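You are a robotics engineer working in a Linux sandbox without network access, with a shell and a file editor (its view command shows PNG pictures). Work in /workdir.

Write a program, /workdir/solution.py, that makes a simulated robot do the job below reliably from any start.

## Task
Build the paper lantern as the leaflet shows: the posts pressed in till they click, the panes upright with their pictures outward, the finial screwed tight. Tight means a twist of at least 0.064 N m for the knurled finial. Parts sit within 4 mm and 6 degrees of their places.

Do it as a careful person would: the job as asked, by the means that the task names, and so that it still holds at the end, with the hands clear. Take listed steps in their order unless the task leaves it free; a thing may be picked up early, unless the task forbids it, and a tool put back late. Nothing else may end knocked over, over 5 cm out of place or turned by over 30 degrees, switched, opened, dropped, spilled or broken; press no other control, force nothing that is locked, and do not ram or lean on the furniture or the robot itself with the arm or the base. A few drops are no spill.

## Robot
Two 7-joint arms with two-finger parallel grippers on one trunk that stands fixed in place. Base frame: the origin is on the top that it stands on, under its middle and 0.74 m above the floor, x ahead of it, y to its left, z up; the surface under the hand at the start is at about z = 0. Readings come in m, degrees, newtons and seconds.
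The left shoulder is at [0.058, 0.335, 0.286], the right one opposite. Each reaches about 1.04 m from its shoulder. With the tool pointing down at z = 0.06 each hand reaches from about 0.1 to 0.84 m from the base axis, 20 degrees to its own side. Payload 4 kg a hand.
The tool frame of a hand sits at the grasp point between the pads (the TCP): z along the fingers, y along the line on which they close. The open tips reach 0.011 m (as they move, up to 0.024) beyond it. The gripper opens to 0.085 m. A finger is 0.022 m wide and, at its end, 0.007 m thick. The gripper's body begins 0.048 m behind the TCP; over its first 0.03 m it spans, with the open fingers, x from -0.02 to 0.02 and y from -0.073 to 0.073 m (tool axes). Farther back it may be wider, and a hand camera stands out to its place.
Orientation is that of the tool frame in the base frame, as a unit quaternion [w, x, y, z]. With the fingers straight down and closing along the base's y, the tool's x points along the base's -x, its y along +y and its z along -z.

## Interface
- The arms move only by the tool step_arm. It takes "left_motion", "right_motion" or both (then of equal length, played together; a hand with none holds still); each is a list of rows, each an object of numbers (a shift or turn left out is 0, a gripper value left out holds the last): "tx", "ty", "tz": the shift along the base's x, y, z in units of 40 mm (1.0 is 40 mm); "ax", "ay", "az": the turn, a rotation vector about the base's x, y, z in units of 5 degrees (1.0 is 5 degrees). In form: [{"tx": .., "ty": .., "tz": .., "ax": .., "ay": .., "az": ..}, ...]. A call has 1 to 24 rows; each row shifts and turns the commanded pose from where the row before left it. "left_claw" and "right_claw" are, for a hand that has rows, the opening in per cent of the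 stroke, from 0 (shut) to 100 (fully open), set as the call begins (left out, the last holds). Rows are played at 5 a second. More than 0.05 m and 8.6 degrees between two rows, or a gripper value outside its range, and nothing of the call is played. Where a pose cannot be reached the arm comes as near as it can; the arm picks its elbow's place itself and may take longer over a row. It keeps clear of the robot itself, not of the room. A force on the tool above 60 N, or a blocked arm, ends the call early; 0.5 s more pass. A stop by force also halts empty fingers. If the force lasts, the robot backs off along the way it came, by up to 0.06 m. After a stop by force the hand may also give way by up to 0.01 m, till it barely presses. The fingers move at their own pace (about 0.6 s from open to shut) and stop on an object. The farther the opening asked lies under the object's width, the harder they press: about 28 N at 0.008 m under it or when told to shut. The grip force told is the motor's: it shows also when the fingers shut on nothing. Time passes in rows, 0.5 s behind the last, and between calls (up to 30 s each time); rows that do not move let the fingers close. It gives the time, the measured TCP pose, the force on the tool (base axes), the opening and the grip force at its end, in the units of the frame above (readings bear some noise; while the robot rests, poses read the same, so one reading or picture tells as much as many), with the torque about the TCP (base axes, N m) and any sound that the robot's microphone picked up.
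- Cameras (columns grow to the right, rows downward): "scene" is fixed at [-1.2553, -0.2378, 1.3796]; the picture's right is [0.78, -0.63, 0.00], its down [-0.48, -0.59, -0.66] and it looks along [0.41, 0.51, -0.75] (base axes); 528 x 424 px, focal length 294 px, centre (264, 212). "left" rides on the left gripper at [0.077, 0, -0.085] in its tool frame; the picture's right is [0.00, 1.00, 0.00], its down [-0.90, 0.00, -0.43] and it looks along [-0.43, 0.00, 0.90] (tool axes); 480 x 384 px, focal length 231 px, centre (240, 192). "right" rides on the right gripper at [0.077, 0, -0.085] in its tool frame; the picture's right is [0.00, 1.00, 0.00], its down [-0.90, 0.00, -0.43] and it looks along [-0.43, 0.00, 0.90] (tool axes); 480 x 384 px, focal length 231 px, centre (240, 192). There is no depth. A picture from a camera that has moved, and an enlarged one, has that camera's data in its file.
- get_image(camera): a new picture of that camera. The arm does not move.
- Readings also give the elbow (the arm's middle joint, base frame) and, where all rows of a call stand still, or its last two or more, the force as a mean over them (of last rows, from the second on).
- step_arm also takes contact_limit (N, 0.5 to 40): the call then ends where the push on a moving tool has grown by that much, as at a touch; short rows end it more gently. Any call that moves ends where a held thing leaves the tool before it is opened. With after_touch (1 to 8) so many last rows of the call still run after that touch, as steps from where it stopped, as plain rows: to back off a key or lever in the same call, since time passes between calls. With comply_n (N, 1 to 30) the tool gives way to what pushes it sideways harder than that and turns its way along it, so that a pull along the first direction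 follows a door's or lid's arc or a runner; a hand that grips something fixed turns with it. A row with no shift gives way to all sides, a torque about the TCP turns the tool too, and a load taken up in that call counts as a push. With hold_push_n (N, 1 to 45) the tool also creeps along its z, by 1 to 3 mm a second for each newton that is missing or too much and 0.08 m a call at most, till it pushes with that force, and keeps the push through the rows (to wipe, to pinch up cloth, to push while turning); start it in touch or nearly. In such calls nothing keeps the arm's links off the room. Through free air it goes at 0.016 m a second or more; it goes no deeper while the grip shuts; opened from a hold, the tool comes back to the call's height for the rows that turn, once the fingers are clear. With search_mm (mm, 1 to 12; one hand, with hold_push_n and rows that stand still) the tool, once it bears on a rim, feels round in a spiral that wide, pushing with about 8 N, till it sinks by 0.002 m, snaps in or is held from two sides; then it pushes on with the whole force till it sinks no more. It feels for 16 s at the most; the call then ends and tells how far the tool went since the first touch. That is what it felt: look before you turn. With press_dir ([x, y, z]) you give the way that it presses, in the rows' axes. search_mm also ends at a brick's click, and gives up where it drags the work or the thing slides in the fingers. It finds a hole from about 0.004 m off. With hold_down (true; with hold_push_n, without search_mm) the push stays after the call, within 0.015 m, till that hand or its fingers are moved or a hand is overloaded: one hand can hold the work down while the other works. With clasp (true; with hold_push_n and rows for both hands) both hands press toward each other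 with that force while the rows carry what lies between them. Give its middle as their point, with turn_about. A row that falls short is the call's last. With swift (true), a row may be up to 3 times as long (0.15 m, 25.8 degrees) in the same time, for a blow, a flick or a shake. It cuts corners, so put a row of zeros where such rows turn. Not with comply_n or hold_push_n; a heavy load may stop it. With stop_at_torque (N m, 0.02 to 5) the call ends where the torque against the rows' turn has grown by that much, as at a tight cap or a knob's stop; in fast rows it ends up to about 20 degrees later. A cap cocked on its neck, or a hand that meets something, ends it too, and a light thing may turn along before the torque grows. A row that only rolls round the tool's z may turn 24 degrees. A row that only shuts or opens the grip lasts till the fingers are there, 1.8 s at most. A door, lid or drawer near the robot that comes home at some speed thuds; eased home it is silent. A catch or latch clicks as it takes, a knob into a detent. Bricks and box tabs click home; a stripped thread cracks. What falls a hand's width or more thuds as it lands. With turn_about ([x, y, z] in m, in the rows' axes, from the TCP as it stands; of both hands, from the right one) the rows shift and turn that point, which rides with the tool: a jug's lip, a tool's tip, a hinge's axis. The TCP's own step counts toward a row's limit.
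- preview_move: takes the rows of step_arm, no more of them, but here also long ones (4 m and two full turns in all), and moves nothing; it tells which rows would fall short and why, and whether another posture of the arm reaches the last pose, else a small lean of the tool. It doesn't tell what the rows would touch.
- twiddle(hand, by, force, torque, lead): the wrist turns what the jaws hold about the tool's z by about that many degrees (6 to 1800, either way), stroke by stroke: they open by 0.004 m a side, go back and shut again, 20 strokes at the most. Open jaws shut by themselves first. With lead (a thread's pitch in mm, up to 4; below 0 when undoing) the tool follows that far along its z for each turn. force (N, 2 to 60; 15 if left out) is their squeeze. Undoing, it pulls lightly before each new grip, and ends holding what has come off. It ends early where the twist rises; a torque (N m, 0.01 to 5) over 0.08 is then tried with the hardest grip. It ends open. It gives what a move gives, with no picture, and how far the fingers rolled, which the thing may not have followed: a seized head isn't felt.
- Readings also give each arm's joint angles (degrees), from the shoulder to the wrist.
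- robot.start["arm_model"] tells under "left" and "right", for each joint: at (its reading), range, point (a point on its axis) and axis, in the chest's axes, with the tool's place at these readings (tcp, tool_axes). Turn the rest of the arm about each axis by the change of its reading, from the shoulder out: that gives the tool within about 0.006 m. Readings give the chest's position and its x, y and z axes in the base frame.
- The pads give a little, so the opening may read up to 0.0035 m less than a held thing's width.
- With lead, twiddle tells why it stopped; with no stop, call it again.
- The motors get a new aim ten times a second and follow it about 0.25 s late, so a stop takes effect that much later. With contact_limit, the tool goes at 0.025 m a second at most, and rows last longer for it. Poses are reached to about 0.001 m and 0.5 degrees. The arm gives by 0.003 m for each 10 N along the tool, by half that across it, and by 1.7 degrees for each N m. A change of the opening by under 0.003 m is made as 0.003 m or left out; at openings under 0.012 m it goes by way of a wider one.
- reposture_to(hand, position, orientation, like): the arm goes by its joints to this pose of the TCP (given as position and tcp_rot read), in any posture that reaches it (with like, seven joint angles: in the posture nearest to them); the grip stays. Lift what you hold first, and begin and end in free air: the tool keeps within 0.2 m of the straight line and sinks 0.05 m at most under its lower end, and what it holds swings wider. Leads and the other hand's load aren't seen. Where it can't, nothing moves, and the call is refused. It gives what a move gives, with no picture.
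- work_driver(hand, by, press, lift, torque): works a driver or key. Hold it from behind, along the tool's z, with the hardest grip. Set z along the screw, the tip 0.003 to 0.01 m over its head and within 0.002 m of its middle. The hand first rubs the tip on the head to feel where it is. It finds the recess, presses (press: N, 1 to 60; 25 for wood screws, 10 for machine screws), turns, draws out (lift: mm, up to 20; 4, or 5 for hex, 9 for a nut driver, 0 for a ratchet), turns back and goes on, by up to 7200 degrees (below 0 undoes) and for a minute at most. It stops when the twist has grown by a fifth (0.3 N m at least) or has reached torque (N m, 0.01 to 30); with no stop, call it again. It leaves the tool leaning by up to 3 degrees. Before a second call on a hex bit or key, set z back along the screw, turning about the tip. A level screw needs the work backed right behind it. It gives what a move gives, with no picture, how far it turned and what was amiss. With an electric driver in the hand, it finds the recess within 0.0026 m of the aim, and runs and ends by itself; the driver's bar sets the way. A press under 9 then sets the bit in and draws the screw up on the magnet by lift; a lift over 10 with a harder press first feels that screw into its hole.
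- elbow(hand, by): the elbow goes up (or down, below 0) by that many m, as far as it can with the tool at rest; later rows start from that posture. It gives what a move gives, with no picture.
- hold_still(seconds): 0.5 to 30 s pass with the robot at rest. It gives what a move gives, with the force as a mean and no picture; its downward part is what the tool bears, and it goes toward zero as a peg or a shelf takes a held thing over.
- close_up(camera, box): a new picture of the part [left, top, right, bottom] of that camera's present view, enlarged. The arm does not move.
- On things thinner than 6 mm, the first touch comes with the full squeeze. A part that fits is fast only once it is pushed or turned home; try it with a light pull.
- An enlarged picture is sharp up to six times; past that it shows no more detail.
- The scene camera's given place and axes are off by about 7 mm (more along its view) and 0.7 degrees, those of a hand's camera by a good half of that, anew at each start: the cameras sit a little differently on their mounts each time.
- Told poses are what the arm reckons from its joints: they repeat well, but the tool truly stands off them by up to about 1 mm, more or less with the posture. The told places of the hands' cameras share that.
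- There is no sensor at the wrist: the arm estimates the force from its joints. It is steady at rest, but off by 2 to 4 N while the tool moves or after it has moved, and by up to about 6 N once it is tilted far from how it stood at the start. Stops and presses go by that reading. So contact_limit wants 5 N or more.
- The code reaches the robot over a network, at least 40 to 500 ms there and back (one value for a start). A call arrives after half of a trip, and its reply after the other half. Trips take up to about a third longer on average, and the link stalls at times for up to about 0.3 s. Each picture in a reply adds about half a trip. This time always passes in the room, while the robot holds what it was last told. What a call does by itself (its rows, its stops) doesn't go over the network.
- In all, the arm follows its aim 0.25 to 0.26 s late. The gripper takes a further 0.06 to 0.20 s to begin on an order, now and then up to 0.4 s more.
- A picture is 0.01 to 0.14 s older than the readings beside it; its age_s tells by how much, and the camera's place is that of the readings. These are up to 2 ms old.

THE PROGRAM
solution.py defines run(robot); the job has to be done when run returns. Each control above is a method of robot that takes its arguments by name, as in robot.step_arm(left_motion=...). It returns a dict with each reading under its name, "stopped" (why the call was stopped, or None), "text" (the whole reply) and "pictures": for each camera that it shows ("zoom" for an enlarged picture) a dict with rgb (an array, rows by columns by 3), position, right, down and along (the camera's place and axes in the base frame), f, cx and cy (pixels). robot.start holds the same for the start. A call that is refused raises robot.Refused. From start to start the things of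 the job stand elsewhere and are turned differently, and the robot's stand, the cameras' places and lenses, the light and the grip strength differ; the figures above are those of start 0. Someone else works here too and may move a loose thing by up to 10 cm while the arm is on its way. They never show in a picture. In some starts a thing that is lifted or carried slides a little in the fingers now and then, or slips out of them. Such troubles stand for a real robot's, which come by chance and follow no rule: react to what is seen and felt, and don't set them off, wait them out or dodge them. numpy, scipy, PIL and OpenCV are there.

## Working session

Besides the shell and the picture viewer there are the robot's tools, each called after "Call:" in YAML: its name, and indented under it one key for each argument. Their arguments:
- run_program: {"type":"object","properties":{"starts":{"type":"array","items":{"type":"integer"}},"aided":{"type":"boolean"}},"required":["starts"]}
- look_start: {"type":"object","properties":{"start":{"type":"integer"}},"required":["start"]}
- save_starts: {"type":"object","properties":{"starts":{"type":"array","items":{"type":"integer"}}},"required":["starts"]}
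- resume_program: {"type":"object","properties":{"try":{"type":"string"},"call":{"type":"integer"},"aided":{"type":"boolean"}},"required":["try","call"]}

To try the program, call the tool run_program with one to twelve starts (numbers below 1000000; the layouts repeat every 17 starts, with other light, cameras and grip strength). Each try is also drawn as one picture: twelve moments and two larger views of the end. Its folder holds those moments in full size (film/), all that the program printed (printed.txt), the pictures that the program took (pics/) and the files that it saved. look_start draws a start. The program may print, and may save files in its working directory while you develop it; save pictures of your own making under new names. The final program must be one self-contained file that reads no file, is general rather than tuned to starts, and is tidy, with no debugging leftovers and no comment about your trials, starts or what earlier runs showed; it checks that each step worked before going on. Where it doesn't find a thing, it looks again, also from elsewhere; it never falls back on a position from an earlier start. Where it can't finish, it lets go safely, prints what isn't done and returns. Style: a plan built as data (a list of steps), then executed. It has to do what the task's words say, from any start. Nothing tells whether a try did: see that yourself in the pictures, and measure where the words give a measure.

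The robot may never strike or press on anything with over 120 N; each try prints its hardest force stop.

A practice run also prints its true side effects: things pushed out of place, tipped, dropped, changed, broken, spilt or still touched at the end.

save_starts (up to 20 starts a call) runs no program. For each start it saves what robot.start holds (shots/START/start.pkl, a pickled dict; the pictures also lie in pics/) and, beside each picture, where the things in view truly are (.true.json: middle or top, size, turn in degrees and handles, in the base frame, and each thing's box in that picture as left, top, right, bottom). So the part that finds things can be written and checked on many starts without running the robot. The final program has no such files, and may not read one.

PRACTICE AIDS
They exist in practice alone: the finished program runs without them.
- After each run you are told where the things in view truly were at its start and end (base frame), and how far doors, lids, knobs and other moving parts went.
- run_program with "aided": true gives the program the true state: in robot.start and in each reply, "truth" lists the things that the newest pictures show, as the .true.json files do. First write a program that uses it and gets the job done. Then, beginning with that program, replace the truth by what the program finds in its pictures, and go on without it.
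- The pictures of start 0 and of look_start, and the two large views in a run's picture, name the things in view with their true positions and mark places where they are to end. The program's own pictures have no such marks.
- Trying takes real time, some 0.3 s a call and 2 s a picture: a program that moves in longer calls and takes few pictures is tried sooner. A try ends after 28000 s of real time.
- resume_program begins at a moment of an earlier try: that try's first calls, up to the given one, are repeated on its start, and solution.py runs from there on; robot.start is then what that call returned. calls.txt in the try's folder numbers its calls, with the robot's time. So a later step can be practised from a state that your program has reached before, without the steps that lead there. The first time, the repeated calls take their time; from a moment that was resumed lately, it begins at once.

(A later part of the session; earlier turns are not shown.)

```bash
cd /workdir && ls -la . src runs my | head -120 && cat src/00_head.py src/30_hand.py t_survey.py
```

```text
.:
total 68
drwxr-xr-x  8 agent agent  4096 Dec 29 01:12 .
drwxr-xr-x 22 root  root   4096 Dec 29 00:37 ..
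-rw-r--r--  1 agent agent  3435 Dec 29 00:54 lib0.py
-rw-r--r--  1 agent agent   636 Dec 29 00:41 mm.py
-rw-r--r--  1 agent agent   555 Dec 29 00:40 mont.py
drwxr-xr-x  2 agent agent  4096 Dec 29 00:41 my
drwxr-xr-x  2 agent agent  4096 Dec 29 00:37 pics
drwxr-xr-x 13 agent agent  4096 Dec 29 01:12 runs
drwxr-xr-x 19 agent agent  4096 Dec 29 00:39 shots
-rw-r--r--  1 agent agent 13347 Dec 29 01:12 solution.py
drwxr-xr-x  2 agent agent  4096 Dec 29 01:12 src
drwxr-xr-x  3 agent agent  4096 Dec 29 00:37 start0
-rw-r--r--  1 agent agent  1227 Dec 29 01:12 t_survey.py
-rw-r--r--  1 agent agent   646 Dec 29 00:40 tab.py

my:
total 10372
drwxr-xr-x 2 agent agent    4096 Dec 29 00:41 .
drwxr-xr-x 8 agent agent    4096 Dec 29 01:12 ..
-rw-r--r-- 1 agent agent  976812 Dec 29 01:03 a.png
-rw-r--r-- 1 agent agent 3409393 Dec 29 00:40 m0.png
-rw-r--r-- 1 agent agent 3381479 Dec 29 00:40 m1.png
-rw-r--r-- 1 agent agent 2837807 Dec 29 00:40 m2.png

runs:
total 52
drwxr-xr-x 13 agent agent 4096 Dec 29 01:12 .
drwxr-xr-x  8 agent agent 4096 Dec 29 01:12 ..
drwxr-xr-x  3 agent agent 4096 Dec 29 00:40 002_start1
drwxr-xr-x  4 agent agent 4096 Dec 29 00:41 003_start2
drwxr-xr-x  4 agent agent 4096 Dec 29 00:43 004_start2
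drwxr-xr-x  4 agent agent 4096 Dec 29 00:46 005_start2
drwxr-xr-x  4 agent agent 4096 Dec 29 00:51 006_start2
drwxr-xr-x  4 agent agent 4096 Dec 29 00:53 007_start2
drwxr-xr-x  4 agent agent 4096 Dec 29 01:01 008_start2
drwxr-xr-x  4 agent agent 4096 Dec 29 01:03 009_start2
drwxr-xr-x  4 agent agent 4096 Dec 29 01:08 010_start2
drwxr-xr-x  4 agent agent 4096 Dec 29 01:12 011_start0
drwxr-xr-x  4 agent agent 4096 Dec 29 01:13 011_start1

src:
total 24
drwxr-xr-x 2 agent agent 4096 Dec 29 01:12 .
drwxr-xr-x 8 agent agent 4096 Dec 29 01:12 ..
-rw-r--r-- 1 agent agent 2507 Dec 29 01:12 00_head.py
-rw-r--r-- 1 agent agent 9613 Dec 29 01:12 30_hand.py
"""Builds the paper lantern: posts, tea light, panes, roof and finial.

The hand cameras find every part by its colour and outline and measure it again in the
fingers. The job is a list of steps; each step is checked before the next one begins.
Lengths are in metres, angles in degrees, poses are 4 x 4 matrices in the base frame.
"""
import itertools
import math

import cv2
import numpy as np
from scipy.spatial import ConvexHull
from scipy.spatial.transform import Rotation

MM = 0.001
UP = np.array([0.0, 0.0, 1.0])


class Trouble(Exception):
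    """An action did not turn out as it should."""


# ---------------------------------------------------------------- poses

def shift(x=0.0, y=0.0, z=0.0):
    pose = np.eye(4)
    pose[:3, 3] = x, y, z
    return pose


def turn(x=0.0, y=0.0, z=0.0):
    """A turn by a rotation vector in degrees."""
    pose = np.eye(4)
    pose[:3, :3] = Rotation.from_rotvec([x, y, z], degrees=True).as_matrix()
    return pose


def inverse(pose):
    back = np.eye(4)
    back[:3, :3] = pose[:3, :3].T
    back[:3, 3] = -pose[:3, :3].T @ pose[:3, 3]
    return back


def apply(pose, points):
    return np.asarray(points, float) @ pose[:3, :3].T + pose[:3, 3]


def unit(vector):
    return vector / np.maximum(np.linalg.norm(vector, axis=-1, keepdims=True), 1e-12)


def wrap(angle, period=360.0):
    return (angle + period / 2) % period - period / 2


def azimuth(vector):
    return math.degrees(math.atan2(vector[1], vector[0]))


def angle_between(a, b):
    return math.degrees(math.acos(np.clip(unit(a) @ unit(b), -1.0, 1.0)))


def difference(start, end):
    """The shift and the turn (base axes) that lead from one pose to another."""
    spin = Rotation.from_matrix(end[:3, :3] @ start[:3, :3].T).as_rotvec(degrees=True)
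    return end[:3, 3] - start[:3, 3], spin


def moved(pose, offset=(0, 0, 0), spin=(0, 0, 0)):
    """The pose shifted along, and turned in place about, the base axes."""
    result = turn(*spin) @ pose
    result[:3, 3] = pose[:3, 3] + offset
    return result


def raised(pose, height):
    return moved(pose, height * UP)


def at_height(pose, z):
    return raised(pose, z - pose[2, 3])


def gap(a, b):
    """Distance and angle between two poses."""
    offset, spin = difference(a, b)
    return np.linalg.norm(offset), np.linalg.norm(spin)


def pointing_down(heading, lean=0.0):
    """Tool axes with the camera looking toward heading; lean turns its view downward."""
    return turn(z=heading) @ turn(y=180.0 + lean)


# ---------------------------------------------------------------- arms

class Hand:
    """One arm with its gripper and camera."""

    def __init__(self, rig, name):
        self.rig, self.name = rig, name
        self.side = 1.0 if name == "left" else -1.0
        start = rig.reply
        self.model = start["arm_model"][name]
        self.chest = shift(*start["chest position"])
        self.chest[:3, :3] = np.transpose(start["chest axes"])
        foot, self.shoulder, _, elbow, _, wrist, _ = apply(self.chest, self.model["point"])
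        self.foot = foot * [1, 1, 0]
        self.upper_arm = np.linalg.norm(elbow - self.shoulder)
        self.forearm = np.linalg.norm(wrist - elbow)
        self.hand_length = np.linalg.norm(apply(self.chest, self.model["tcp"]) - wrist)
        self.roll_sense = np.sign(np.dot(self.model["axis"][6], self.model["tool_axes"][2]))
        self.mount = inverse(self.pose) @ told_camera(start["pictures"][name])
        self.lens = Frame(np.eye(4))
        self.table_tint = None
        self.held = self.grip = None
        self.resync()

    def reading(self, key):
        return self.rig.reply[f"{self.name}_{key}"]

    @property
    def pose(self):
        w, x, y, z = self.reading("tcp_rot")
        pose = shift(*self.reading("position"))
        pose[:3, :3] = Rotation.from_quat([x, y, z, w]).as_matrix()
        return pose

    @property
    def opening(self):
        return self.reading("grip_width")

    @property
    def camera(self):
        """The camera's pose in the tool frame, as calibrated."""
        return self.mount @ self.lens.pose

    def wrist_at(self, pose):
        return apply(pose, [0, 0, -self.hand_length])

    def posture(self, pose):
        """Reach, wrist bend, last joint's angle and elbow for a tool pose, elbow up."""
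        wrist = self.wrist_at(pose)
        reach = np.linalg.norm(wrist - self.shoulder)
        line = unit(wrist - self.shoulder)
        along = (self.upper_arm ** 2 - self.forearm ** 2 + reach ** 2) / (2 * reach)
        out = math.sqrt(max(self.upper_arm ** 2 - along ** 2, 1e-4))
        elbow = self.shoulder + along * line + out * unit(UP - line[2] * line)
        forearm = unit(wrist - elbow) @ pose[:3, :3]
        roll = -self.roll_sense * azimuth(forearm)
        return reach, angle_between(forearm, UP), roll, elbow

    def strain(self, pose):
        """0 for a comfortable tool pose; over 1 where the joints do not allow it."""
        reach, bend, roll, _ = self.posture(pose)
        return max(0.0, (0.32 - reach) / 0.064, (reach - 0.64) / 0.078, (bend - 90) / 24,
                   (35 - bend) / 23, (abs(roll) - 115) / 55)

    def links(self):
        """The arm as capsules (end, end, radius), from the table to the wrist."""
        elbow, wrist = np.array(self.reading("elbow")), self.wrist_at(self.pose)
        return [(self.foot, self.shoulder, 0.055), (self.shoulder, elbow, 0.052),
                (elbow, wrist, 0.05), (wrist, apply(self.pose, [0, 0, -0.11]), 0.048)]

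    def resync(self):
        """Takes the measured pose as the commanded one, after the robot has changed that."""
        self.aim, self.samples = self.pose, 0

    def settle(self):
        """Refines the idea of the commanded pose from a reading in free air."""
        offset, spin = difference(self.aim, self.pose)
        if np.linalg.norm(offset) > 2.2 * MM or np.linalg.norm(spin) > 1.0:
            self.samples = 0
        self.samples += 1
        gain = max(1.0 / self.samples, 0.2)
        self.aim = moved(self.aim, gain * offset, gain * spin)

    def legs(self, start, goals, roll):
        """Poses along straight legs, each turning the way that the last joint allows."""
        poses = []
        for goal in goals:
            offset, _ = difference(start, goal)
            ways = []
            yaw = azimuth((goal @ inverse(start))[:3, :3] @ start[:3, 1])
            yaw = wrap(azimuth(goal[:3, 1]) - azimuth(start[:3, 1]))
            _, rest = difference(start, moved(goal, spin=(0, 0, -yaw)))
            for swing in (yaw, yaw - math.copysign(360.0, yaw)):
                count = math.ceil(max(np.linalg.norm(offset) / 0.3, 1e-3,
                                      (abs(swing) + np.linalg.norm(rest)) / 45.0))
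                leg = [moved(moved(start, offset * k / count, rest * k / count),
                             spin=(0, 0, swing * k / count)) for k in range(1, count + 1)]
                rolls = np.unwrap([roll] + [self.posture(p)[2] for p in [start] + leg], period=360)
                ways.append((max(abs(rolls[-1]), 150.0), abs(swing), rolls[-1], leg))
            _, _, roll, leg = min(ways, key=lambda way: way[:2])
            poses += leg
            start = goal
        return poses

    def route(self, goals):
        return self.legs(self.aim, goals, self.reading("joint angles")[6])

    def rows(self, poses, step=None):
        """Rows that lead from the commanded pose through the poses."""
        rows = []
        for start, end in zip([self.aim] + poses, poses):
            offset, spin = difference(start, end)
            count = 1
            if step:
                count = math.ceil(max(np.linalg.norm(offset) / step, 1e-3,
                                      np.linalg.norm(spin) / min(8.0, 600 * step)))
            values = [*(offset / 0.04 / count), *(spin / 5.0 / count)]
            rows += [dict(zip(("tx", "ty", "tz", "ax", "ay", "az"), map(float, values)))] * count
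        return rows

    def can_follow(self, goals):
        """Asks the robot whether the arm gets through the poses from where it is."""
        try:
            rows = self.rows(self.route(goals))
            text = self.rig.robot.preview_move(**{f"{self.name}_motion": rows})["text"]
        except self.rig.robot.Refused:
            return False
        return "fall short" not in text

    def play(self, rows, opening=None, **options):
        """Plays rows, in as many calls as they need, until one is stopped."""
        if opening is not None:
            options[f"{self.name}_claw"] = float(np.clip(100.0 * opening / STROKE, 0.0, 100.0))
        for first in range(0, len(rows), 24):
            options[f"{self.name}_motion"] = rows[first:first + 24]
            reply = self.rig.call("step_arm", **options)
            if reply["stopped"]:
                break
        return reply

    def move(self, *goals, step=0.04, opening=None, guard=None):
        """Moves through free air; with a guard, a push of so many newtons ends the move."""
        options = {"contact_limit": guard} if guard else {}
        rows = self.rows(self.route(goals), step) + [STILL]
        reply = self.play(rows, opening, **options)
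        self.aim = goals[-1]
        distance, angle = gap(self.aim, self.pose)
        if reply["stopped"] or distance > 0.012 or angle > 4.0:
            self.resync()
            raise Trouble(f"the {self.name} hand did not arrive: {reply['stopped'] or 'out of reach'}")
        self.settle()

    def feel(self, *goals, step=2 * MM, force=6.0):
        """Moves slowly until the goal or a touch; tells whether it touched."""
        reply = self.play(self.rows(list(goals), step), contact_limit=force)
        if reply["stopped"]:
            self.resync()
        else:
            self.aim = goals[-1]
        return bool(reply["stopped"])

    def press(self, force, rows=4, **options):
        """Pushes straight down with a force, in newtons; gives the reply's text."""
        reply = self.play([STILL] * rows, hold_push_n=force, press_dir=[0.0, 0.0, -1.0], **options)
        self.resync()
        return reply["text"]

    def set_opening(self, opening):
        self.play([STILL] * 4, opening)

    def look(self, points=None, margin=1.15):
        """A picture: the whole one, or the enlarged part that holds the points."""
        if points is None:
            picture = self.rig.robot.get_image(camera=self.name)["pictures"][self.name]
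            return View(self, picture)
        whole = self.rig.robot.start["pictures"][self.name]
        size = np.array(whole["rgb"].shape[1::-1], float)
        local = apply(inverse(self.pose @ self.camera), points)
        pixels = local[:, :2] / np.maximum(local[:, 2:], 0.02) * whole["f"] + [whole["cx"], whole["cy"]]
        low, high = np.clip(pixels.min(0), 0, size), np.clip(pixels.max(0), 0, size)
        width = 10 * math.ceil(np.clip(margin * ((high - low) / size).max(), 1 / 6, 1) * size[0] / 10)
        if width >= size[0]:
            return self.look()
        extent = size * width / size[0]
        corner = np.round(np.clip((low + high - extent) / 2, 0, size - extent))
        box = [int(v) for v in (*corner, *(corner + extent))]
        return View(self, self.rig.robot.close_up(camera=self.name, box=box)["pictures"]["zoom"])

    def viewpoint(self, target, distance, heading, lean):
        """The tool pose from which the camera sees the target in its middle."""
        axes = pointing_down(heading, lean)
        return shift(*(target - apply(axes @ self.camera, [0, 0, distance]))) @ axes


class Rig:
    """The robot with its latest readings."""

    def __init__(self, robot):
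        self.robot, self.reply = robot, robot.start
        self.hands = [Hand(self, "left"), Hand(self, "right")]

    def call(self, tool, **arguments):
        try:
            self.reply = getattr(self.robot, tool)(**arguments)
        except self.robot.Refused as refusal:
            raise Trouble(f"{tool} was refused: {refusal}") from refusal
        return self.reply

    def other(self, hand):
        return self.hands[hand is self.hands[0]]


import pickle
STROKE=0.085; STILL={"tx":0.0}
class Frame:
    def __init__(s,p): s.pose=p
def told_camera(p):
    T=shift(*p['position']); T[:3,:3]=Rotation.from_matrix(np.column_stack([p['right'],p['down'],p['along']])).as_matrix(); return T
def run(robot):
    rig=Rig(robot); rec=[]; truth={}
    def snap(h,tag,box=None):
        r=robot.get_image(camera=h.name) if box is None else robot.close_up(camera=h.name,box=box)
        rec.append(dict(tag=tag,hand=h.name,pic=r['pictures'][h.name if box is None else 'zoom'],reply={k:v for k,v in rig.reply.items() if k not in('pictures','truth')},truth=r.get('truth')))
        print(tag,h.name,h.reading('joint angles'),np.round(h.posture(h.pose)[:3],2),rig.reply['time'])
    for h in rig.hands: print(h.name,h.reading('joint angles')[6],h.posture(h.pose)[2])
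    L,R=rig.hands
    def P(h,y): return shift(0.3,h.side*y,0.42)@pointing_down(-90*h.side,12)
    order=sorted(rig.hands,key=lambda h:-h.side*h.pose[1,3])
    for h in order: h.move(at_height(h.aim,0.38),P(h,0.42)); snap(h,'outer')
    for h in rig.hands:
        h.move(P(h,0.12)); snap(h,'inner'); h.move(P(h,0.42))
    pickle.dump(dict(rec=rec,start={k:v for k,v in robot.start.items()}),open('survey.pkl','wb'))
```

```bash
cd /workdir && ls runs/011_start0 runs/011_start0/pics && cat mm.py && cat tab.py && python3 tab.py | head -150
```

```text
runs/011_start0:
calls.txt
film
film.png
pics
printed.txt
solution.py
survey.pkl

runs/011_start0/pics:
000_left.json
000_left.png
000_right.json
000_right.png
000_scene.json
000_scene.png
002_left.json
002_left.png
006_right.json
006_right.png
009_left.json
009_left.png
013_right.json
013_right.png
import sys,cv2,numpy as np
# mm.py out cols [r] files...
out=sys.argv[1]; cols=int(sys.argv[2]); fs=sys.argv[3:]
rot=False; sc=1
if fs[0]=='r': rot=True; fs=fs[1:]
if fs[0].startswith('s='): sc=float(fs[0][2:]); fs=fs[1:]
ims=[]
for f in fs:
    i=cv2.imread(f)
    if rot: i=cv2.rotate(i,cv2.ROTATE_180)
    i=cv2.resize(i,(int(480*sc),int(384*sc)),interpolation=cv2.INTER_AREA if sc<1 else cv2.INTER_CUBIC)
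    cv2.putText(i,f.split('/')[-1][:-4],(4,14),0,.5,(0,255,255),1)
    ims.append(i)
while len(ims)%cols: ims.append(np.zeros_like(ims[0]))
cv2.imwrite(out,np.vstack([np.hstack(ims[i:i+cols]) for i in range(0,len(ims),cols)]))
import json,pickle,sys
for s in range(17):
    T={}
    th=json.load(open(f'shots/{s}/pics/000_scene.true.json'))['things']
    d=pickle.load(open(f'shots/{s}/start.pkl','rb'))
    print('START',s,'L',d['left_position'],'R',d['right_position'],'chest',d['chest position'], 'sh', d['arm_model']['left']['point'][0], 'f',d['pictures']['left']['f'],d['pictures']['right']['f'],d['pictures']['scene']['f'])
    for t in sorted(th,key=lambda t:t['name']):
        print('   %-22s'%t['name'],t['centre'],t['size'],t['yaw'],t['tilt'],t['foot_top_z'], {k:v for k,v in t.items() if k not in('name','centre','size','yaw','tilt','foot_top_z','box')} or '')
START 0 L [0.4098, 0.598, 0.2881] R [0.3759, 0.0024, 0.2497] chest [-0.0001, -0.0, 0.2857] sh [0.06, 0.33, -0.1283] f 231.3 231.3 293.6
   battery tea light      [0.337, 0.007, 0.019] [0.038, 0.038, 0.038] 74.0 0 [0.0, 0.038] 
   folded pink t-shirt    [0.689, 0.209, 0.031] [0.189, 0.229, 0.021] 46.0 0 [0.021, 0.042] 
   grooved post           [0.075, 0.158, 0.069] [0.018, 0.018, 0.118] -120.0 0 [0.01, 0.128] 
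   grooved post           [0.127, 0.128, 0.069] [0.018, 0.018, 0.118] -120.0 0 [0.01, 0.128] 
   grooved post           [0.045, 0.106, 0.069] [0.018, 0.018, 0.118] -120.0 0 [0.01, 0.128] 
   grooved post           [0.097, 0.076, 0.069] [0.018, 0.018, 0.118] -120.0 0 [0.01, 0.128] 
   house pane             [0.323, 0.294, 0.058] [0.079, 0.002, 0.104] -157.0 3 [0.006, 0.11] 
   knurled finial         [0.209, -0.229, 0.012] [0.024, 0.024, 0.032] 171.0 90 [0.0, 0.024] 
   lantern base           [0.283, 0.141, 0.013] [0.132, 0.132, 0.026] -135.0 0 [0.0, 0.026] 
   lantern roof           [0.211, -0.069, 0.029] [0.124, 0.124, 0.057] -117.0 0 [0.0, 0.057] 
   leaflet                [0.483, -0.087, 0.133] [0.42, 0.193, 0.265] -135.0 0 [0.0, 0.265] 
   moon pane              [0.398, 0.413, 0.058] [0.079, 0.002, 0.104] -157.0 3 [0.006, 0.11] 
   pane rack              [0.359, 0.356, 0.011] [0.216, 0.116, 0.022] -157.0 0 [0.0, 0.022] 
   post rack              [0.086, 0.117, 0.011] [0.104, 0.104, 0.022] -120.0 0 [0.0, 0.022] 
   star pane              [0.427, 0.345, 0.058] [0.079, 0.002, 0.104] -157.0 3 [0.006, 0.11] 
   tree pane              [0.291, 0.368, 0.058] [0.079, 0.002, 0.104] -157.0 3 [0.006, 0.11] 
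START 1 L [0.4562, 0.295, 0.3202] R [0.3721, -0.0573, 0.31] chest [0.0001, -0.0002, 0.2857] sh [0.06, 0.33, -0.1283] f 231.3 231.3 365.3
   battery tea light      [0.242, -0.277, 0.019] [0.038, 0.038, 0.038] 176.0 0 [0.0, 0.038] 
   folded pink t-shirt    [0.539, 0.435, 0.031] [0.189, 0.229, 0.021] 91.0 0 [0.021, 0.042] 
   folded pink t-shirt    [0.54, 0.444, 0.01] [0.189, 0.229, 0.021] 89.0 0 [-0.002, 0.022] 
   grooved post           [0.211, -0.047, 0.069] [0.018, 0.018, 0.118] -126.0 0 [0.01, 0.128] 
   grooved post           [0.26, -0.082, 0.069] [0.018, 0.018, 0.118] -126.0 0 [0.01, 0.128] 
   grooved post           [0.176, -0.096, 0.069] [0.018, 0.018, 0.118] -126.0 0 [0.01, 0.128] 
   grooved post           [0.225, -0.131, 0.069] [0.018, 0.018, 0.118] -126.0 0 [0.01, 0.128] 
   house pane             [0.274, 0.29, 0.058] [0.079, 0.002, 0.104] -90.0 3 [0.006, 0.11] 
   knurled finial         [0.437, 0.182, 0.012] [0.024, 0.024, 0.032] 46.0 90 [0.0, 0.024] 
   lantern base           [0.3, 0.1, 0.013] [0.132, 0.132, 0.026] -90.0 0 [0.0, 0.026] 
   lantern roof           [0.378, -0.084, 0.029] [0.124, 0.124, 0.057] -174.0 0 [0.0, 0.057] 
   leaflet                [0.604, 0.08, 0.133] [0.42, 0.193, 0.265] -90.0 0 [0.0, 0.265] 
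   moon pane              [0.194, 0.406, 0.058] [0.079, 0.002, 0.104] -90.0 3 [0.006, 0.11] 
   post rack              [0.218, -0.089, 0.011] [0.104, 0.104, 0.022] -126.0 0 [0.0, 0.022] 
   star pane              [0.268, 0.406, 0.058] [0.079, 0.002, 0.104] -90.0 3 [0.006, 0.11] 
   tree pane              [0.194, 0.29, 0.058] [0.079, 0.002, 0.104] -90.0 3 [0.006, 0.11] 
START 2 L [0.539, 0.0681, 0.3506] R [0.4572, -0.2943, 0.2597] chest [-0.0001, 0.0, 0.2859] sh [0.06, 0.33, -0.1283] f 231.3 231.3 284.3
   battery tea light      [0.421, -0.313, 0.019] [0.038, 0.038, 0.038] 31.0 0 [0.0, 0.038] 
   folded pink t-shirt    [0.539, 0.335, 0.031] [0.189, 0.229, 0.021] 91.0 0 [0.021, 0.042] 
   folded pink t-shirt    [0.54, 0.344, 0.01] [0.189, 0.229, 0.021] 89.0 0 [-0.002, 0.022] 
   grooved post           [0.196, -0.26, 0.069] [0.018, 0.018, 0.118] -67.0 0 [0.01, 0.128] 
   grooved post           [0.251, -0.236, 0.069] [0.018, 0.018, 0.118] -67.0 0 [0.01, 0.128] 
   grooved post           [0.22, -0.315, 0.069] [0.018, 0.018, 0.118] -67.0 0 [0.01, 0.128] 
   grooved post           [0.275, -0.291, 0.069] [0.018, 0.018, 0.118] -67.0 0 [0.01, 0.128] 
   house pane             [0.337, 0.229, 0.058] [0.079, 0.002, 0.104] -75.0 3 [0.006, 0.11] 
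   knurled finial         [0.43, 0.017, 0.012] [0.024, 0.024, 0.032] 55.0 90 [0.0, 0.024] 
   lantern base           [0.3, 0.0, 0.013] [0.132, 0.132, 0.026] -90.0 0 [0.0, 0.026] 
   lantern roof           [0.405, -0.2, 0.029] [0.124, 0.124, 0.057] -90.0 0 [0.0, 0.057] 
   leaflet                [0.604, -0.02, 0.133] [0.42, 0.193, 0.265] -90.0 0 [0.0, 0.265] 
   moon pane              [0.23, 0.32, 0.058] [0.079, 0.002, 0.104] -75.0 3 [0.006, 0.11] 
   post rack              [0.236, -0.275, 0.011] [0.104, 0.104, 0.022] -67.0 0 [0.0, 0.022] 
   star pane              [0.301, 0.34, 0.058] [0.079, 0.002, 0.104] -75.0 3 [0.006, 0.11] 
   tree pane              [0.26, 0.208, 0.058] [0.079, 0.002, 0.104] -75.0 3 [0.006, 0.11] 
START 3 L [0.4171, 0.1935, 0.3417] R [0.4879, -0.2398, 0.3137] chest [-0.0001, -0.0, 0.2858] sh [0.06, 0.33, -0.1283] f 231.3 231.3 287.4
   folded pink t-shirt    [0.539, 0.335, 0.031] [0.189, 0.229, 0.021] 91.0 0 [0.021, 0.042] 
   folded pink t-shirt    [0.54, 0.344, 0.01] [0.189, 0.229, 0.021] 89.0 0 [-0.002, 0.022] 
   grooved post           [0.177, -0.227, 0.069] [0.018, 0.018, 0.118] -103.0 0 [0.01, 0.128] 
   grooved post           [0.235, -0.241, 0.069] [0.018, 0.018, 0.118] -103.0 0 [0.01, 0.128] 
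   grooved post           [0.163, -0.286, 0.069] [0.018, 0.018, 0.118] -103.0 0 [0.01, 0.128] 
   grooved post           [0.222, -0.299, 0.069] [0.018, 0.018, 0.118] -103.0 0 [0.01, 0.128] 
   house pane             [0.364, 0.22, 0.058] [0.079, 0.002, 0.104] -94.0 3 [0.006, 0.11] 
   knurled finial         [0.407, -0.074, 0.012] [0.024, 0.024, 0.032] -117.0 90 [0.0, 0.024] 
   lantern base           [0.3, 0.0, 0.013] [0.132, 0.132, 0.026] -90.0 0 [0.0, 0.026] 
   lantern roof           [0.366, -0.213, 0.029] [0.124, 0.124, 0.057] -105.0 0 [0.0, 0.057] 
   leaflet                [0.604, -0.02, 0.133] [0.42, 0.193, 0.265] -90.0 0 [0.0, 0.265] 
   moon pane              [0.291, 0.341, 0.058] [0.079, 0.002, 0.104] -94.0 3 [0.006, 0.11] 
   pane rack              [0.324, 0.28, 0.011] [0.216, 0.116, 0.022] -94.0 0 [0.0, 0.022] 
   post rack              [0.199, -0.263, 0.011] [0.104, 0.104, 0.022] -103.0 0 [0.0, 0.022] 
   star pane              [0.365, 0.336, 0.058] [0.079, 0.002, 0.104] -94.0 3 [0.006, 0.11] 
   tree pane              [0.284, 0.225, 0.058] [0.079, 0.002, 0.104] -94.0 3 [0.006, 0.11] 
START 4 L [0.5424, 0.0398, 0.3072] R [0.4394, -0.3201, 0.2973] chest [0.0002, -0.0, 0.2857] sh [0.06, 0.33, -0.1283] f 231.3 231.3 367.7
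   battery tea light      [0.424, -0.031, 0.019] [0.038, 0.038, 0.038] 100.0 0 [0.0, 0.038] 
   folded pink t-shirt    [0.539, 0.335, 0.031] [0.189, 0.229, 0.021] 91.0 0 [0.021, 0.042] 
   folded pink t-shirt    [0.54, 0.344, 0.01] [0.189, 0.229, 0.021] 89.0 0 [-0.002, 0.022] 
   grooved post           [0.239, -0.281, 0.069] [0.018, 0.018, 0.118] -83.0 0 [0.01, 0.128] 
   grooved post           [0.299, -0.274, 0.069] [0.018, 0.018, 0.118] -83.0 0 [0.01, 0.128] 
   grooved post           [0.246, -0.34, 0.069] [0.018, 0.018, 0.118] -83.0 0 [0.01, 0.128] 
   grooved post           [0.306, -0.333, 0.069] [0.018, 0.018, 0.118] -83.0 0 [0.01, 0.128] 
   house pane             [0.262, 0.181, 0.058] [0.079, 0.002, 0.104] -85.0 3 [0.006, 0.11] 
   lantern base           [0.3, 0.0, 0.013] [0.132, 0.132, 0.026] -90.0 0 [0.0, 0.026] 
   lantern roof           [0.414, -0.256, 0.029] [0.124, 0.124, 0.057] -87.0 0 [0.0, 0.057] 
   leaflet                [0.604, -0.02, 0.133] [0.42, 0.193, 0.265] -90.0 0 [0.0, 0.265] 
   moon pane              [0.172, 0.289, 0.058] [0.079, 0.002, 0.104] -85.0 3 [0.006, 0.11] 
   post rack              [0.272, -0.307, 0.011] [0.104, 0.104, 0.022] -83.0 0 [0.0, 0.022] 
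   star pane              [0.246, 0.296, 0.058] [0.079, 0.002, 0.104] -85.0 3 [0.006, 0.11] 
   teal pen cap           [0.501, -0.674, 0.036] [0.017, 0.019, 0.048] 90.0 0 [0.012, 0.061] 
   tree pane              [0.182, 0.174, 0.058] [0.079, 0.002, 0.104] -85.0 3 [0.006, 0.11] 
START 5 L [0.5425, 0.0293, 0.3009] R [0.4935, -0.4607, 0.3425] chest [0.0, -0.0, 0.2858] sh [0.06, 0.33, -0.1283] f 231.3 231.3 350.7
   battery tea light      [0.253, -0.354, 0.019] [0.038, 0.038, 0.038] -79.0 0 [0.0, 0.038] 
   brass ring             [0.56, -0.674, 0.016] [0.019, 0.019, 0.008] 90.0 0 [0.012, 0.02] 
   folded pink t-shirt    [0.539, 0.335, 0.031] [0.189, 0.229, 0.021] 91.0 0 [0.021, 0.042] 
   folded pink t-shirt    [0.54, 0.344, 0.01] [0.189, 0.229, 0.021] 89.0 0 [-0.002, 0.022] 
   grooved post           [0.219, -0.247, 0.069] [0.018, 0.018, 0.118] -122.0 0 [0.01, 0.128] 
   grooved post           [0.269, -0.279, 0.069] [0.018, 0.018, 0.118] -122.0 0 [0.01, 0.128] 
   house pane             [0.264, 0.187, 0.058] [0.079, 0.002, 0.104] -101.0 3 [0.006, 0.11] 
   lantern base           [0.3, 0.0, 0.013] [0.132, 0.132, 0.026] -90.0 0 [0.0, 0.026] 
   lantern roof           [0.417, -0.19, 0.029] [0.124, 0.124, 0.057] 179.0 0 [0.0, 0.057] 
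   leaflet                [0.593, -0.025, 0.133] [0.42, 0.193, 0.265] -90.0 0 [0.0, 0.265] 
   moon pane              [0.208, 0.316, 0.058] [0.079, 0.002, 0.104] -101.0 3 [0.006, 0.11] 
   peg board              [0.53, -0.7, 0.012] [0.096, 0.11, 0.024] 90.0 0 [0.0, 0.024] 
   star pane              [0.281, 0.302, 0.058] [0.079, 0.002, 0.104] -101.0 3 [0.006, 0.11] 
   teal pen cap           [0.501, -0.674, 0.036] [0.017, 0.019, 0.048] 90.0 0 [0.012, 0.061] 
   tree pane              [0.186, 0.202, 0.058] [0.079, 0.002, 0.104] -101.0 3 [0.006, 0.11] 
START 6 L [0.4333, 0.1534, 0.296] R [0.4162, -0.195, 0.3256] chest [-0.0002, -0.0002, 0.2859] sh [0.06, 0.33, -0.1283] f 231.3 231.3 284.8
   battery tea light      [0.181, -0.292, 0.019] [0.038, 0.038, 0.038] 179.0 0 [0.0, 0.038] 
   folded pink t-shirt    [0.489, 0.385, 0.031] [0.189, 0.229, 0.021] 91.0 0 [0.021, 0.042] 
   folded pink t-shirt    [0.49, 0.393, 0.01] [0.189, 0.229, 0.021] 89.0 0 [-0.002, 0.022] 
   grooved post           [0.059, -0.129, 0.069] [0.018, 0.018, 0.118] -73.0 0 [0.01, 0.128] 
   grooved post           [0.077, -0.186, 0.069] [0.018, 0.018, 0.118] -73.0 0 [0.01, 0.128] 
   grooved post           [0.134, -0.168, 0.069] [0.018, 0.018, 0.118] -73.0 0 [0.01, 0.128] 
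   house pane             [0.277, 0.242, 0.058] [0.079, 0.002, 0.104] -98.0 3 [0.006, 0.11] 
   knurled finial         [0.366, 0.077, 0.012] [0.024, 0.024, 0.032] -53.0 90 [0.0, 0.024] 
   lantern base           [0.25, 0.05, 0.013] [0.132, 0.132, 0.026] -90.0 0 [0.0, 0.026] 
   lantern roof           [0.35, -0.175, 0.029] [0.124, 0.124, 0.057] -80.0 0 [0.0, 0.057] 
   leaflet                [0.554, 0.03, 0.133] [0.42, 0.193, 0.265] -90.0 0 [0.0, 0.265] 
   moon pane              [0.214, 0.368, 0.058] [0.079, 0.002, 0.104] -98.0 3 [0.006, 0.11] 
   pane rack              [0.243, 0.306, 0.011] [0.216, 0.116, 0.022] -98.0 0 [0.0, 0.022] 
   star pane              [0.288, 0.358, 0.058] [0.079, 0.002, 0.104] -98.0 3 [0.006, 0.11] 
   tree pane              [0.198, 0.253, 0.058] [0.079, 0.002, 0.104] -98.0 3 [0.006, 0.11] 
START 7 L [0.4435, 0.1205, 0.3176] R [0.482, -0.2502, 0.2686] chest [0.0001, 0.0001, 0.2858] sh [0.06, 0.33, -0.1283] f 231.3 231.3 288.9
   battery tea light      [0.38, -0.123, 0.019] [0.038, 0.038, 0.038] 150.0 0 [0.0, 0.038] 
   folded pink t-shirt    [0.539, 0.335, 0.031] [0.189, 0.229, 0.021] 91.0 0 [0.021, 0.042] 
   folded pink t-shirt    [0.54, 0.344, 0.01] [0.189, 0.229, 0.021] 89.0 0 [-0.002, 0.022] 
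   grooved post           [0.253, -0.238, 0.069] [0.018, 0.018, 0.118] -107.0 0 [0.01, 0.128] 
   grooved post           [0.31, -0.256, 0.069] [0.018, 0.018, 0.118] -107.0 0 [0.01, 0.128] 
   grooved post           [0.235, -0.295, 0.069] [0.018, 0.018, 0.118] -107.0 0 [0.01, 0.128] 
   grooved post           [0.292, -0.313, 0.069] [0.018, 0.018, 0.118] -107.0 0 [0.01, 0.128] 
   house pane             [0.344, 0.221, 0.058] [0.079, 0.002, 0.104] -58.0 3 [0.006, 0.11] 
   lantern base           [0.3, 0.0, 0.013] [0.132, 0.132, 0.026] -90.0 0 [0.0, 0.026] 
   lantern roof           [0.424, -0.25, 0.029] [0.124, 0.124, 0.057] -83.0 0 [0.0, 0.057] 
   leaflet                [0.604, -0.02, 0.133] [0.42, 0.193, 0.265] -90.0 0 [0.0, 0.265] 
   pane rack              [0.277, 0.248, 0.011] [0.216, 0.116, 0.022] -58.0 0 [0.0, 0.022] 
   post rack              [0.272, -0.275, 0.011] [0.104, 0.104, 0.022] -107.0 0 [0.0, 0.022] 
   star pane              [0.278, 0.317, 0.058] [0.079, 0.002, 0.104] -58.0 3 [0.006, 0.11] 
   tree pane              [0.276, 0.179, 0.058] [0.079, 0.002, 0.104] -58.0 3 [0.006, 0.11] 
START 8 L [0.4042, 0.2175, 0.2893] R [0.4315, -0.1589, 0.2885] chest [0.0001, 0.0001, 0.2858] sh [0.06, 0.33, -0.1283] f 231.3 231.3 302.5
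   battery tea light      [0.323, -0.302, 0.019] [0.038, 0.038, 0.038] -164.0 0 [0.0, 0.038] 
   folded pink t-shirt    [0.539, 0.435, 0.031] [0.189, 0.229, 0.021] 91.0 0 [0.021, 0.042] 
   grooved post           [0.249, -0.11, 0.069] [0.018, 0.018, 0.118] -83.0 0 [0.01, 0.128] 
   grooved post           [0.309, -0.103, 0.069] [0.018, 0.018, 0.118] -83.0 0 [0.01, 0.128] 
   grooved post           [0.256, -0.17, 0.069] [0.018, 0.018, 0.118] -83.0 0 [0.01, 0.128] 
   grooved post           [0.315, -0.163, 0.069] [0.018, 0.018, 0.118] -83.0 0 [0.01, 0.128] 
   house pane             [0.325, 0.282, 0.058] [0.079, 0.002, 0.104] -108.0 3 [0.006, 0.11] 
   knurled finial         [0.32, -0.016, 0.012] [0.024, 0.024, 0.032] 34.0 90 [0.0, 0.024] 
   lantern base           [0.3, 0.1, 0.013] [0.132, 0.132, 0.026] -90.0 0 [0.0, 0.026] 
   lantern roof           [0.422, -0.115, 0.029] [0.124, 0.124, 0.057] -88.0 0 [0.0, 0.057] 
   leaflet                [0.604, 0.08, 0.133] [0.42, 0.193, 0.265] -90.0 0 [0.0, 0.265] 
   moon pane              [0.284, 0.417, 0.058] [0.079, 0.002, 0.104] -108.0 3 [0.006, 0.11] 
   pane rack              [0.302, 0.351, 0.011] [0.216, 0.116, 0.022] -108.0 0 [0.0, 0.022] 
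   post rack              [0.282, -0.137, 0.011] [0.104, 0.104, 0.022] -83.0 0 [0.0, 0.022] 
   star pane              [0.355, 0.395, 0.058] [0.079, 0.002, 0.104] -108.0 3 [0.006, 0.11] 
   tree pane              [0.249, 0.307, 0.058] [0.079, 0.002, 0.104] -108.0 3 [0.006, 0.11] Traceback (most recent call last):
  File "/workdir/tab.py", line 8, in <module>
    print('   %-22s'%t['name'],t['centre'],t['size'],t['yaw'],t['tilt'],t['foot_top_z'], {k:v for k,v in t.items() if k not in('name','centre','size','yaw','tilt','foot_top_z','box')} or '')
    ~~~~~^^^^^^^^^^^^^^^^^^^^^^^^^^^^^^^^^^^^^^^^^^^^^^^^^^^^^^^^^^^^^^^^^^^^^^^^^^^^^^^^^^^^^^^^^^^^^^^^^^^^^^^^^^^^^^^^^^^^^^^^^^^^^^^^^^^^^^^^^^^^^^^^^^^^^^^^^^^^^^^^^^^^^^^^^^^^^^^^^^^^^
BrokenPipeError: [Errno 32] Broken pipe
```

```bash
cd /workdir && python3 mm.py my/a.png 4 s=0.9 runs/011_start0/pics/{002_left,009_left,013_right,006_right}.png runs/011_start1/pics/*[1-9]_left.png runs/011_start1/pics/0{06,13,02}_right.png 2>&1; ls runs/011_start1/pics; cat runs/011_start0/printed.txt
```

```text
[ WARN:0@0.052] global loadsave.cpp:275 findDecoder imread_('runs/011_start1/pics/006_right.png'): can't open/read file: check file path/integrity
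Traceback (most recent call last):
  File "/workdir/mm.py", line 11, in <module>
    i=cv2.resize(i,(int(480*sc),int(384*sc)),interpolation=cv2.INTER_AREA if sc<1 else cv2.INTER_CUBIC)
cv2.error: OpenCV(4.12.0) /io/opencv/modules/imgproc/src/resize.cpp:4208: error: (-215:Assertion failed) !ssize.empty() in function 'resize'

000_left.json
000_left.png
000_right.json
000_right.png
000_scene.json
000_scene.png
004_left.json
004_left.png
008_right.json
008_right.png
011_left.json
011_left.png
015_right.json
015_right.png
left -136.4 -143.12498810055752
right 133.6 132.85397546250945
outer left [-7.1, -9.9, -0.5, 95.9, 12.1, 92.6, -82.7] [  0.5   92.87 -84.47] 3.8
outer right [6.4, -10.5, 10.1, 96.5, 13.8, 93.0, -85.5] [  0.5   92.7  -83.39] 13.3
inner left [19.3, 9.3, -35.7, 78.7, 12.5, 103.3, -143.4] [   0.57  102.54 -138.09] 16.0
inner right [31.3, 8.1, -21.2, 78.8, 10.6, 103.1, -140.7] [   0.57  102.71 -138.53] 21.3
```

```bash
cd /workdir && python3 mm.py my/a.png 4 s=0.9 runs/011_start0/pics/{002_left,009_left,013_right,006_right}.png runs/011_start1/pics/{004_left,011_left,015_right,008_right}.png
```

```text
(no output)
```

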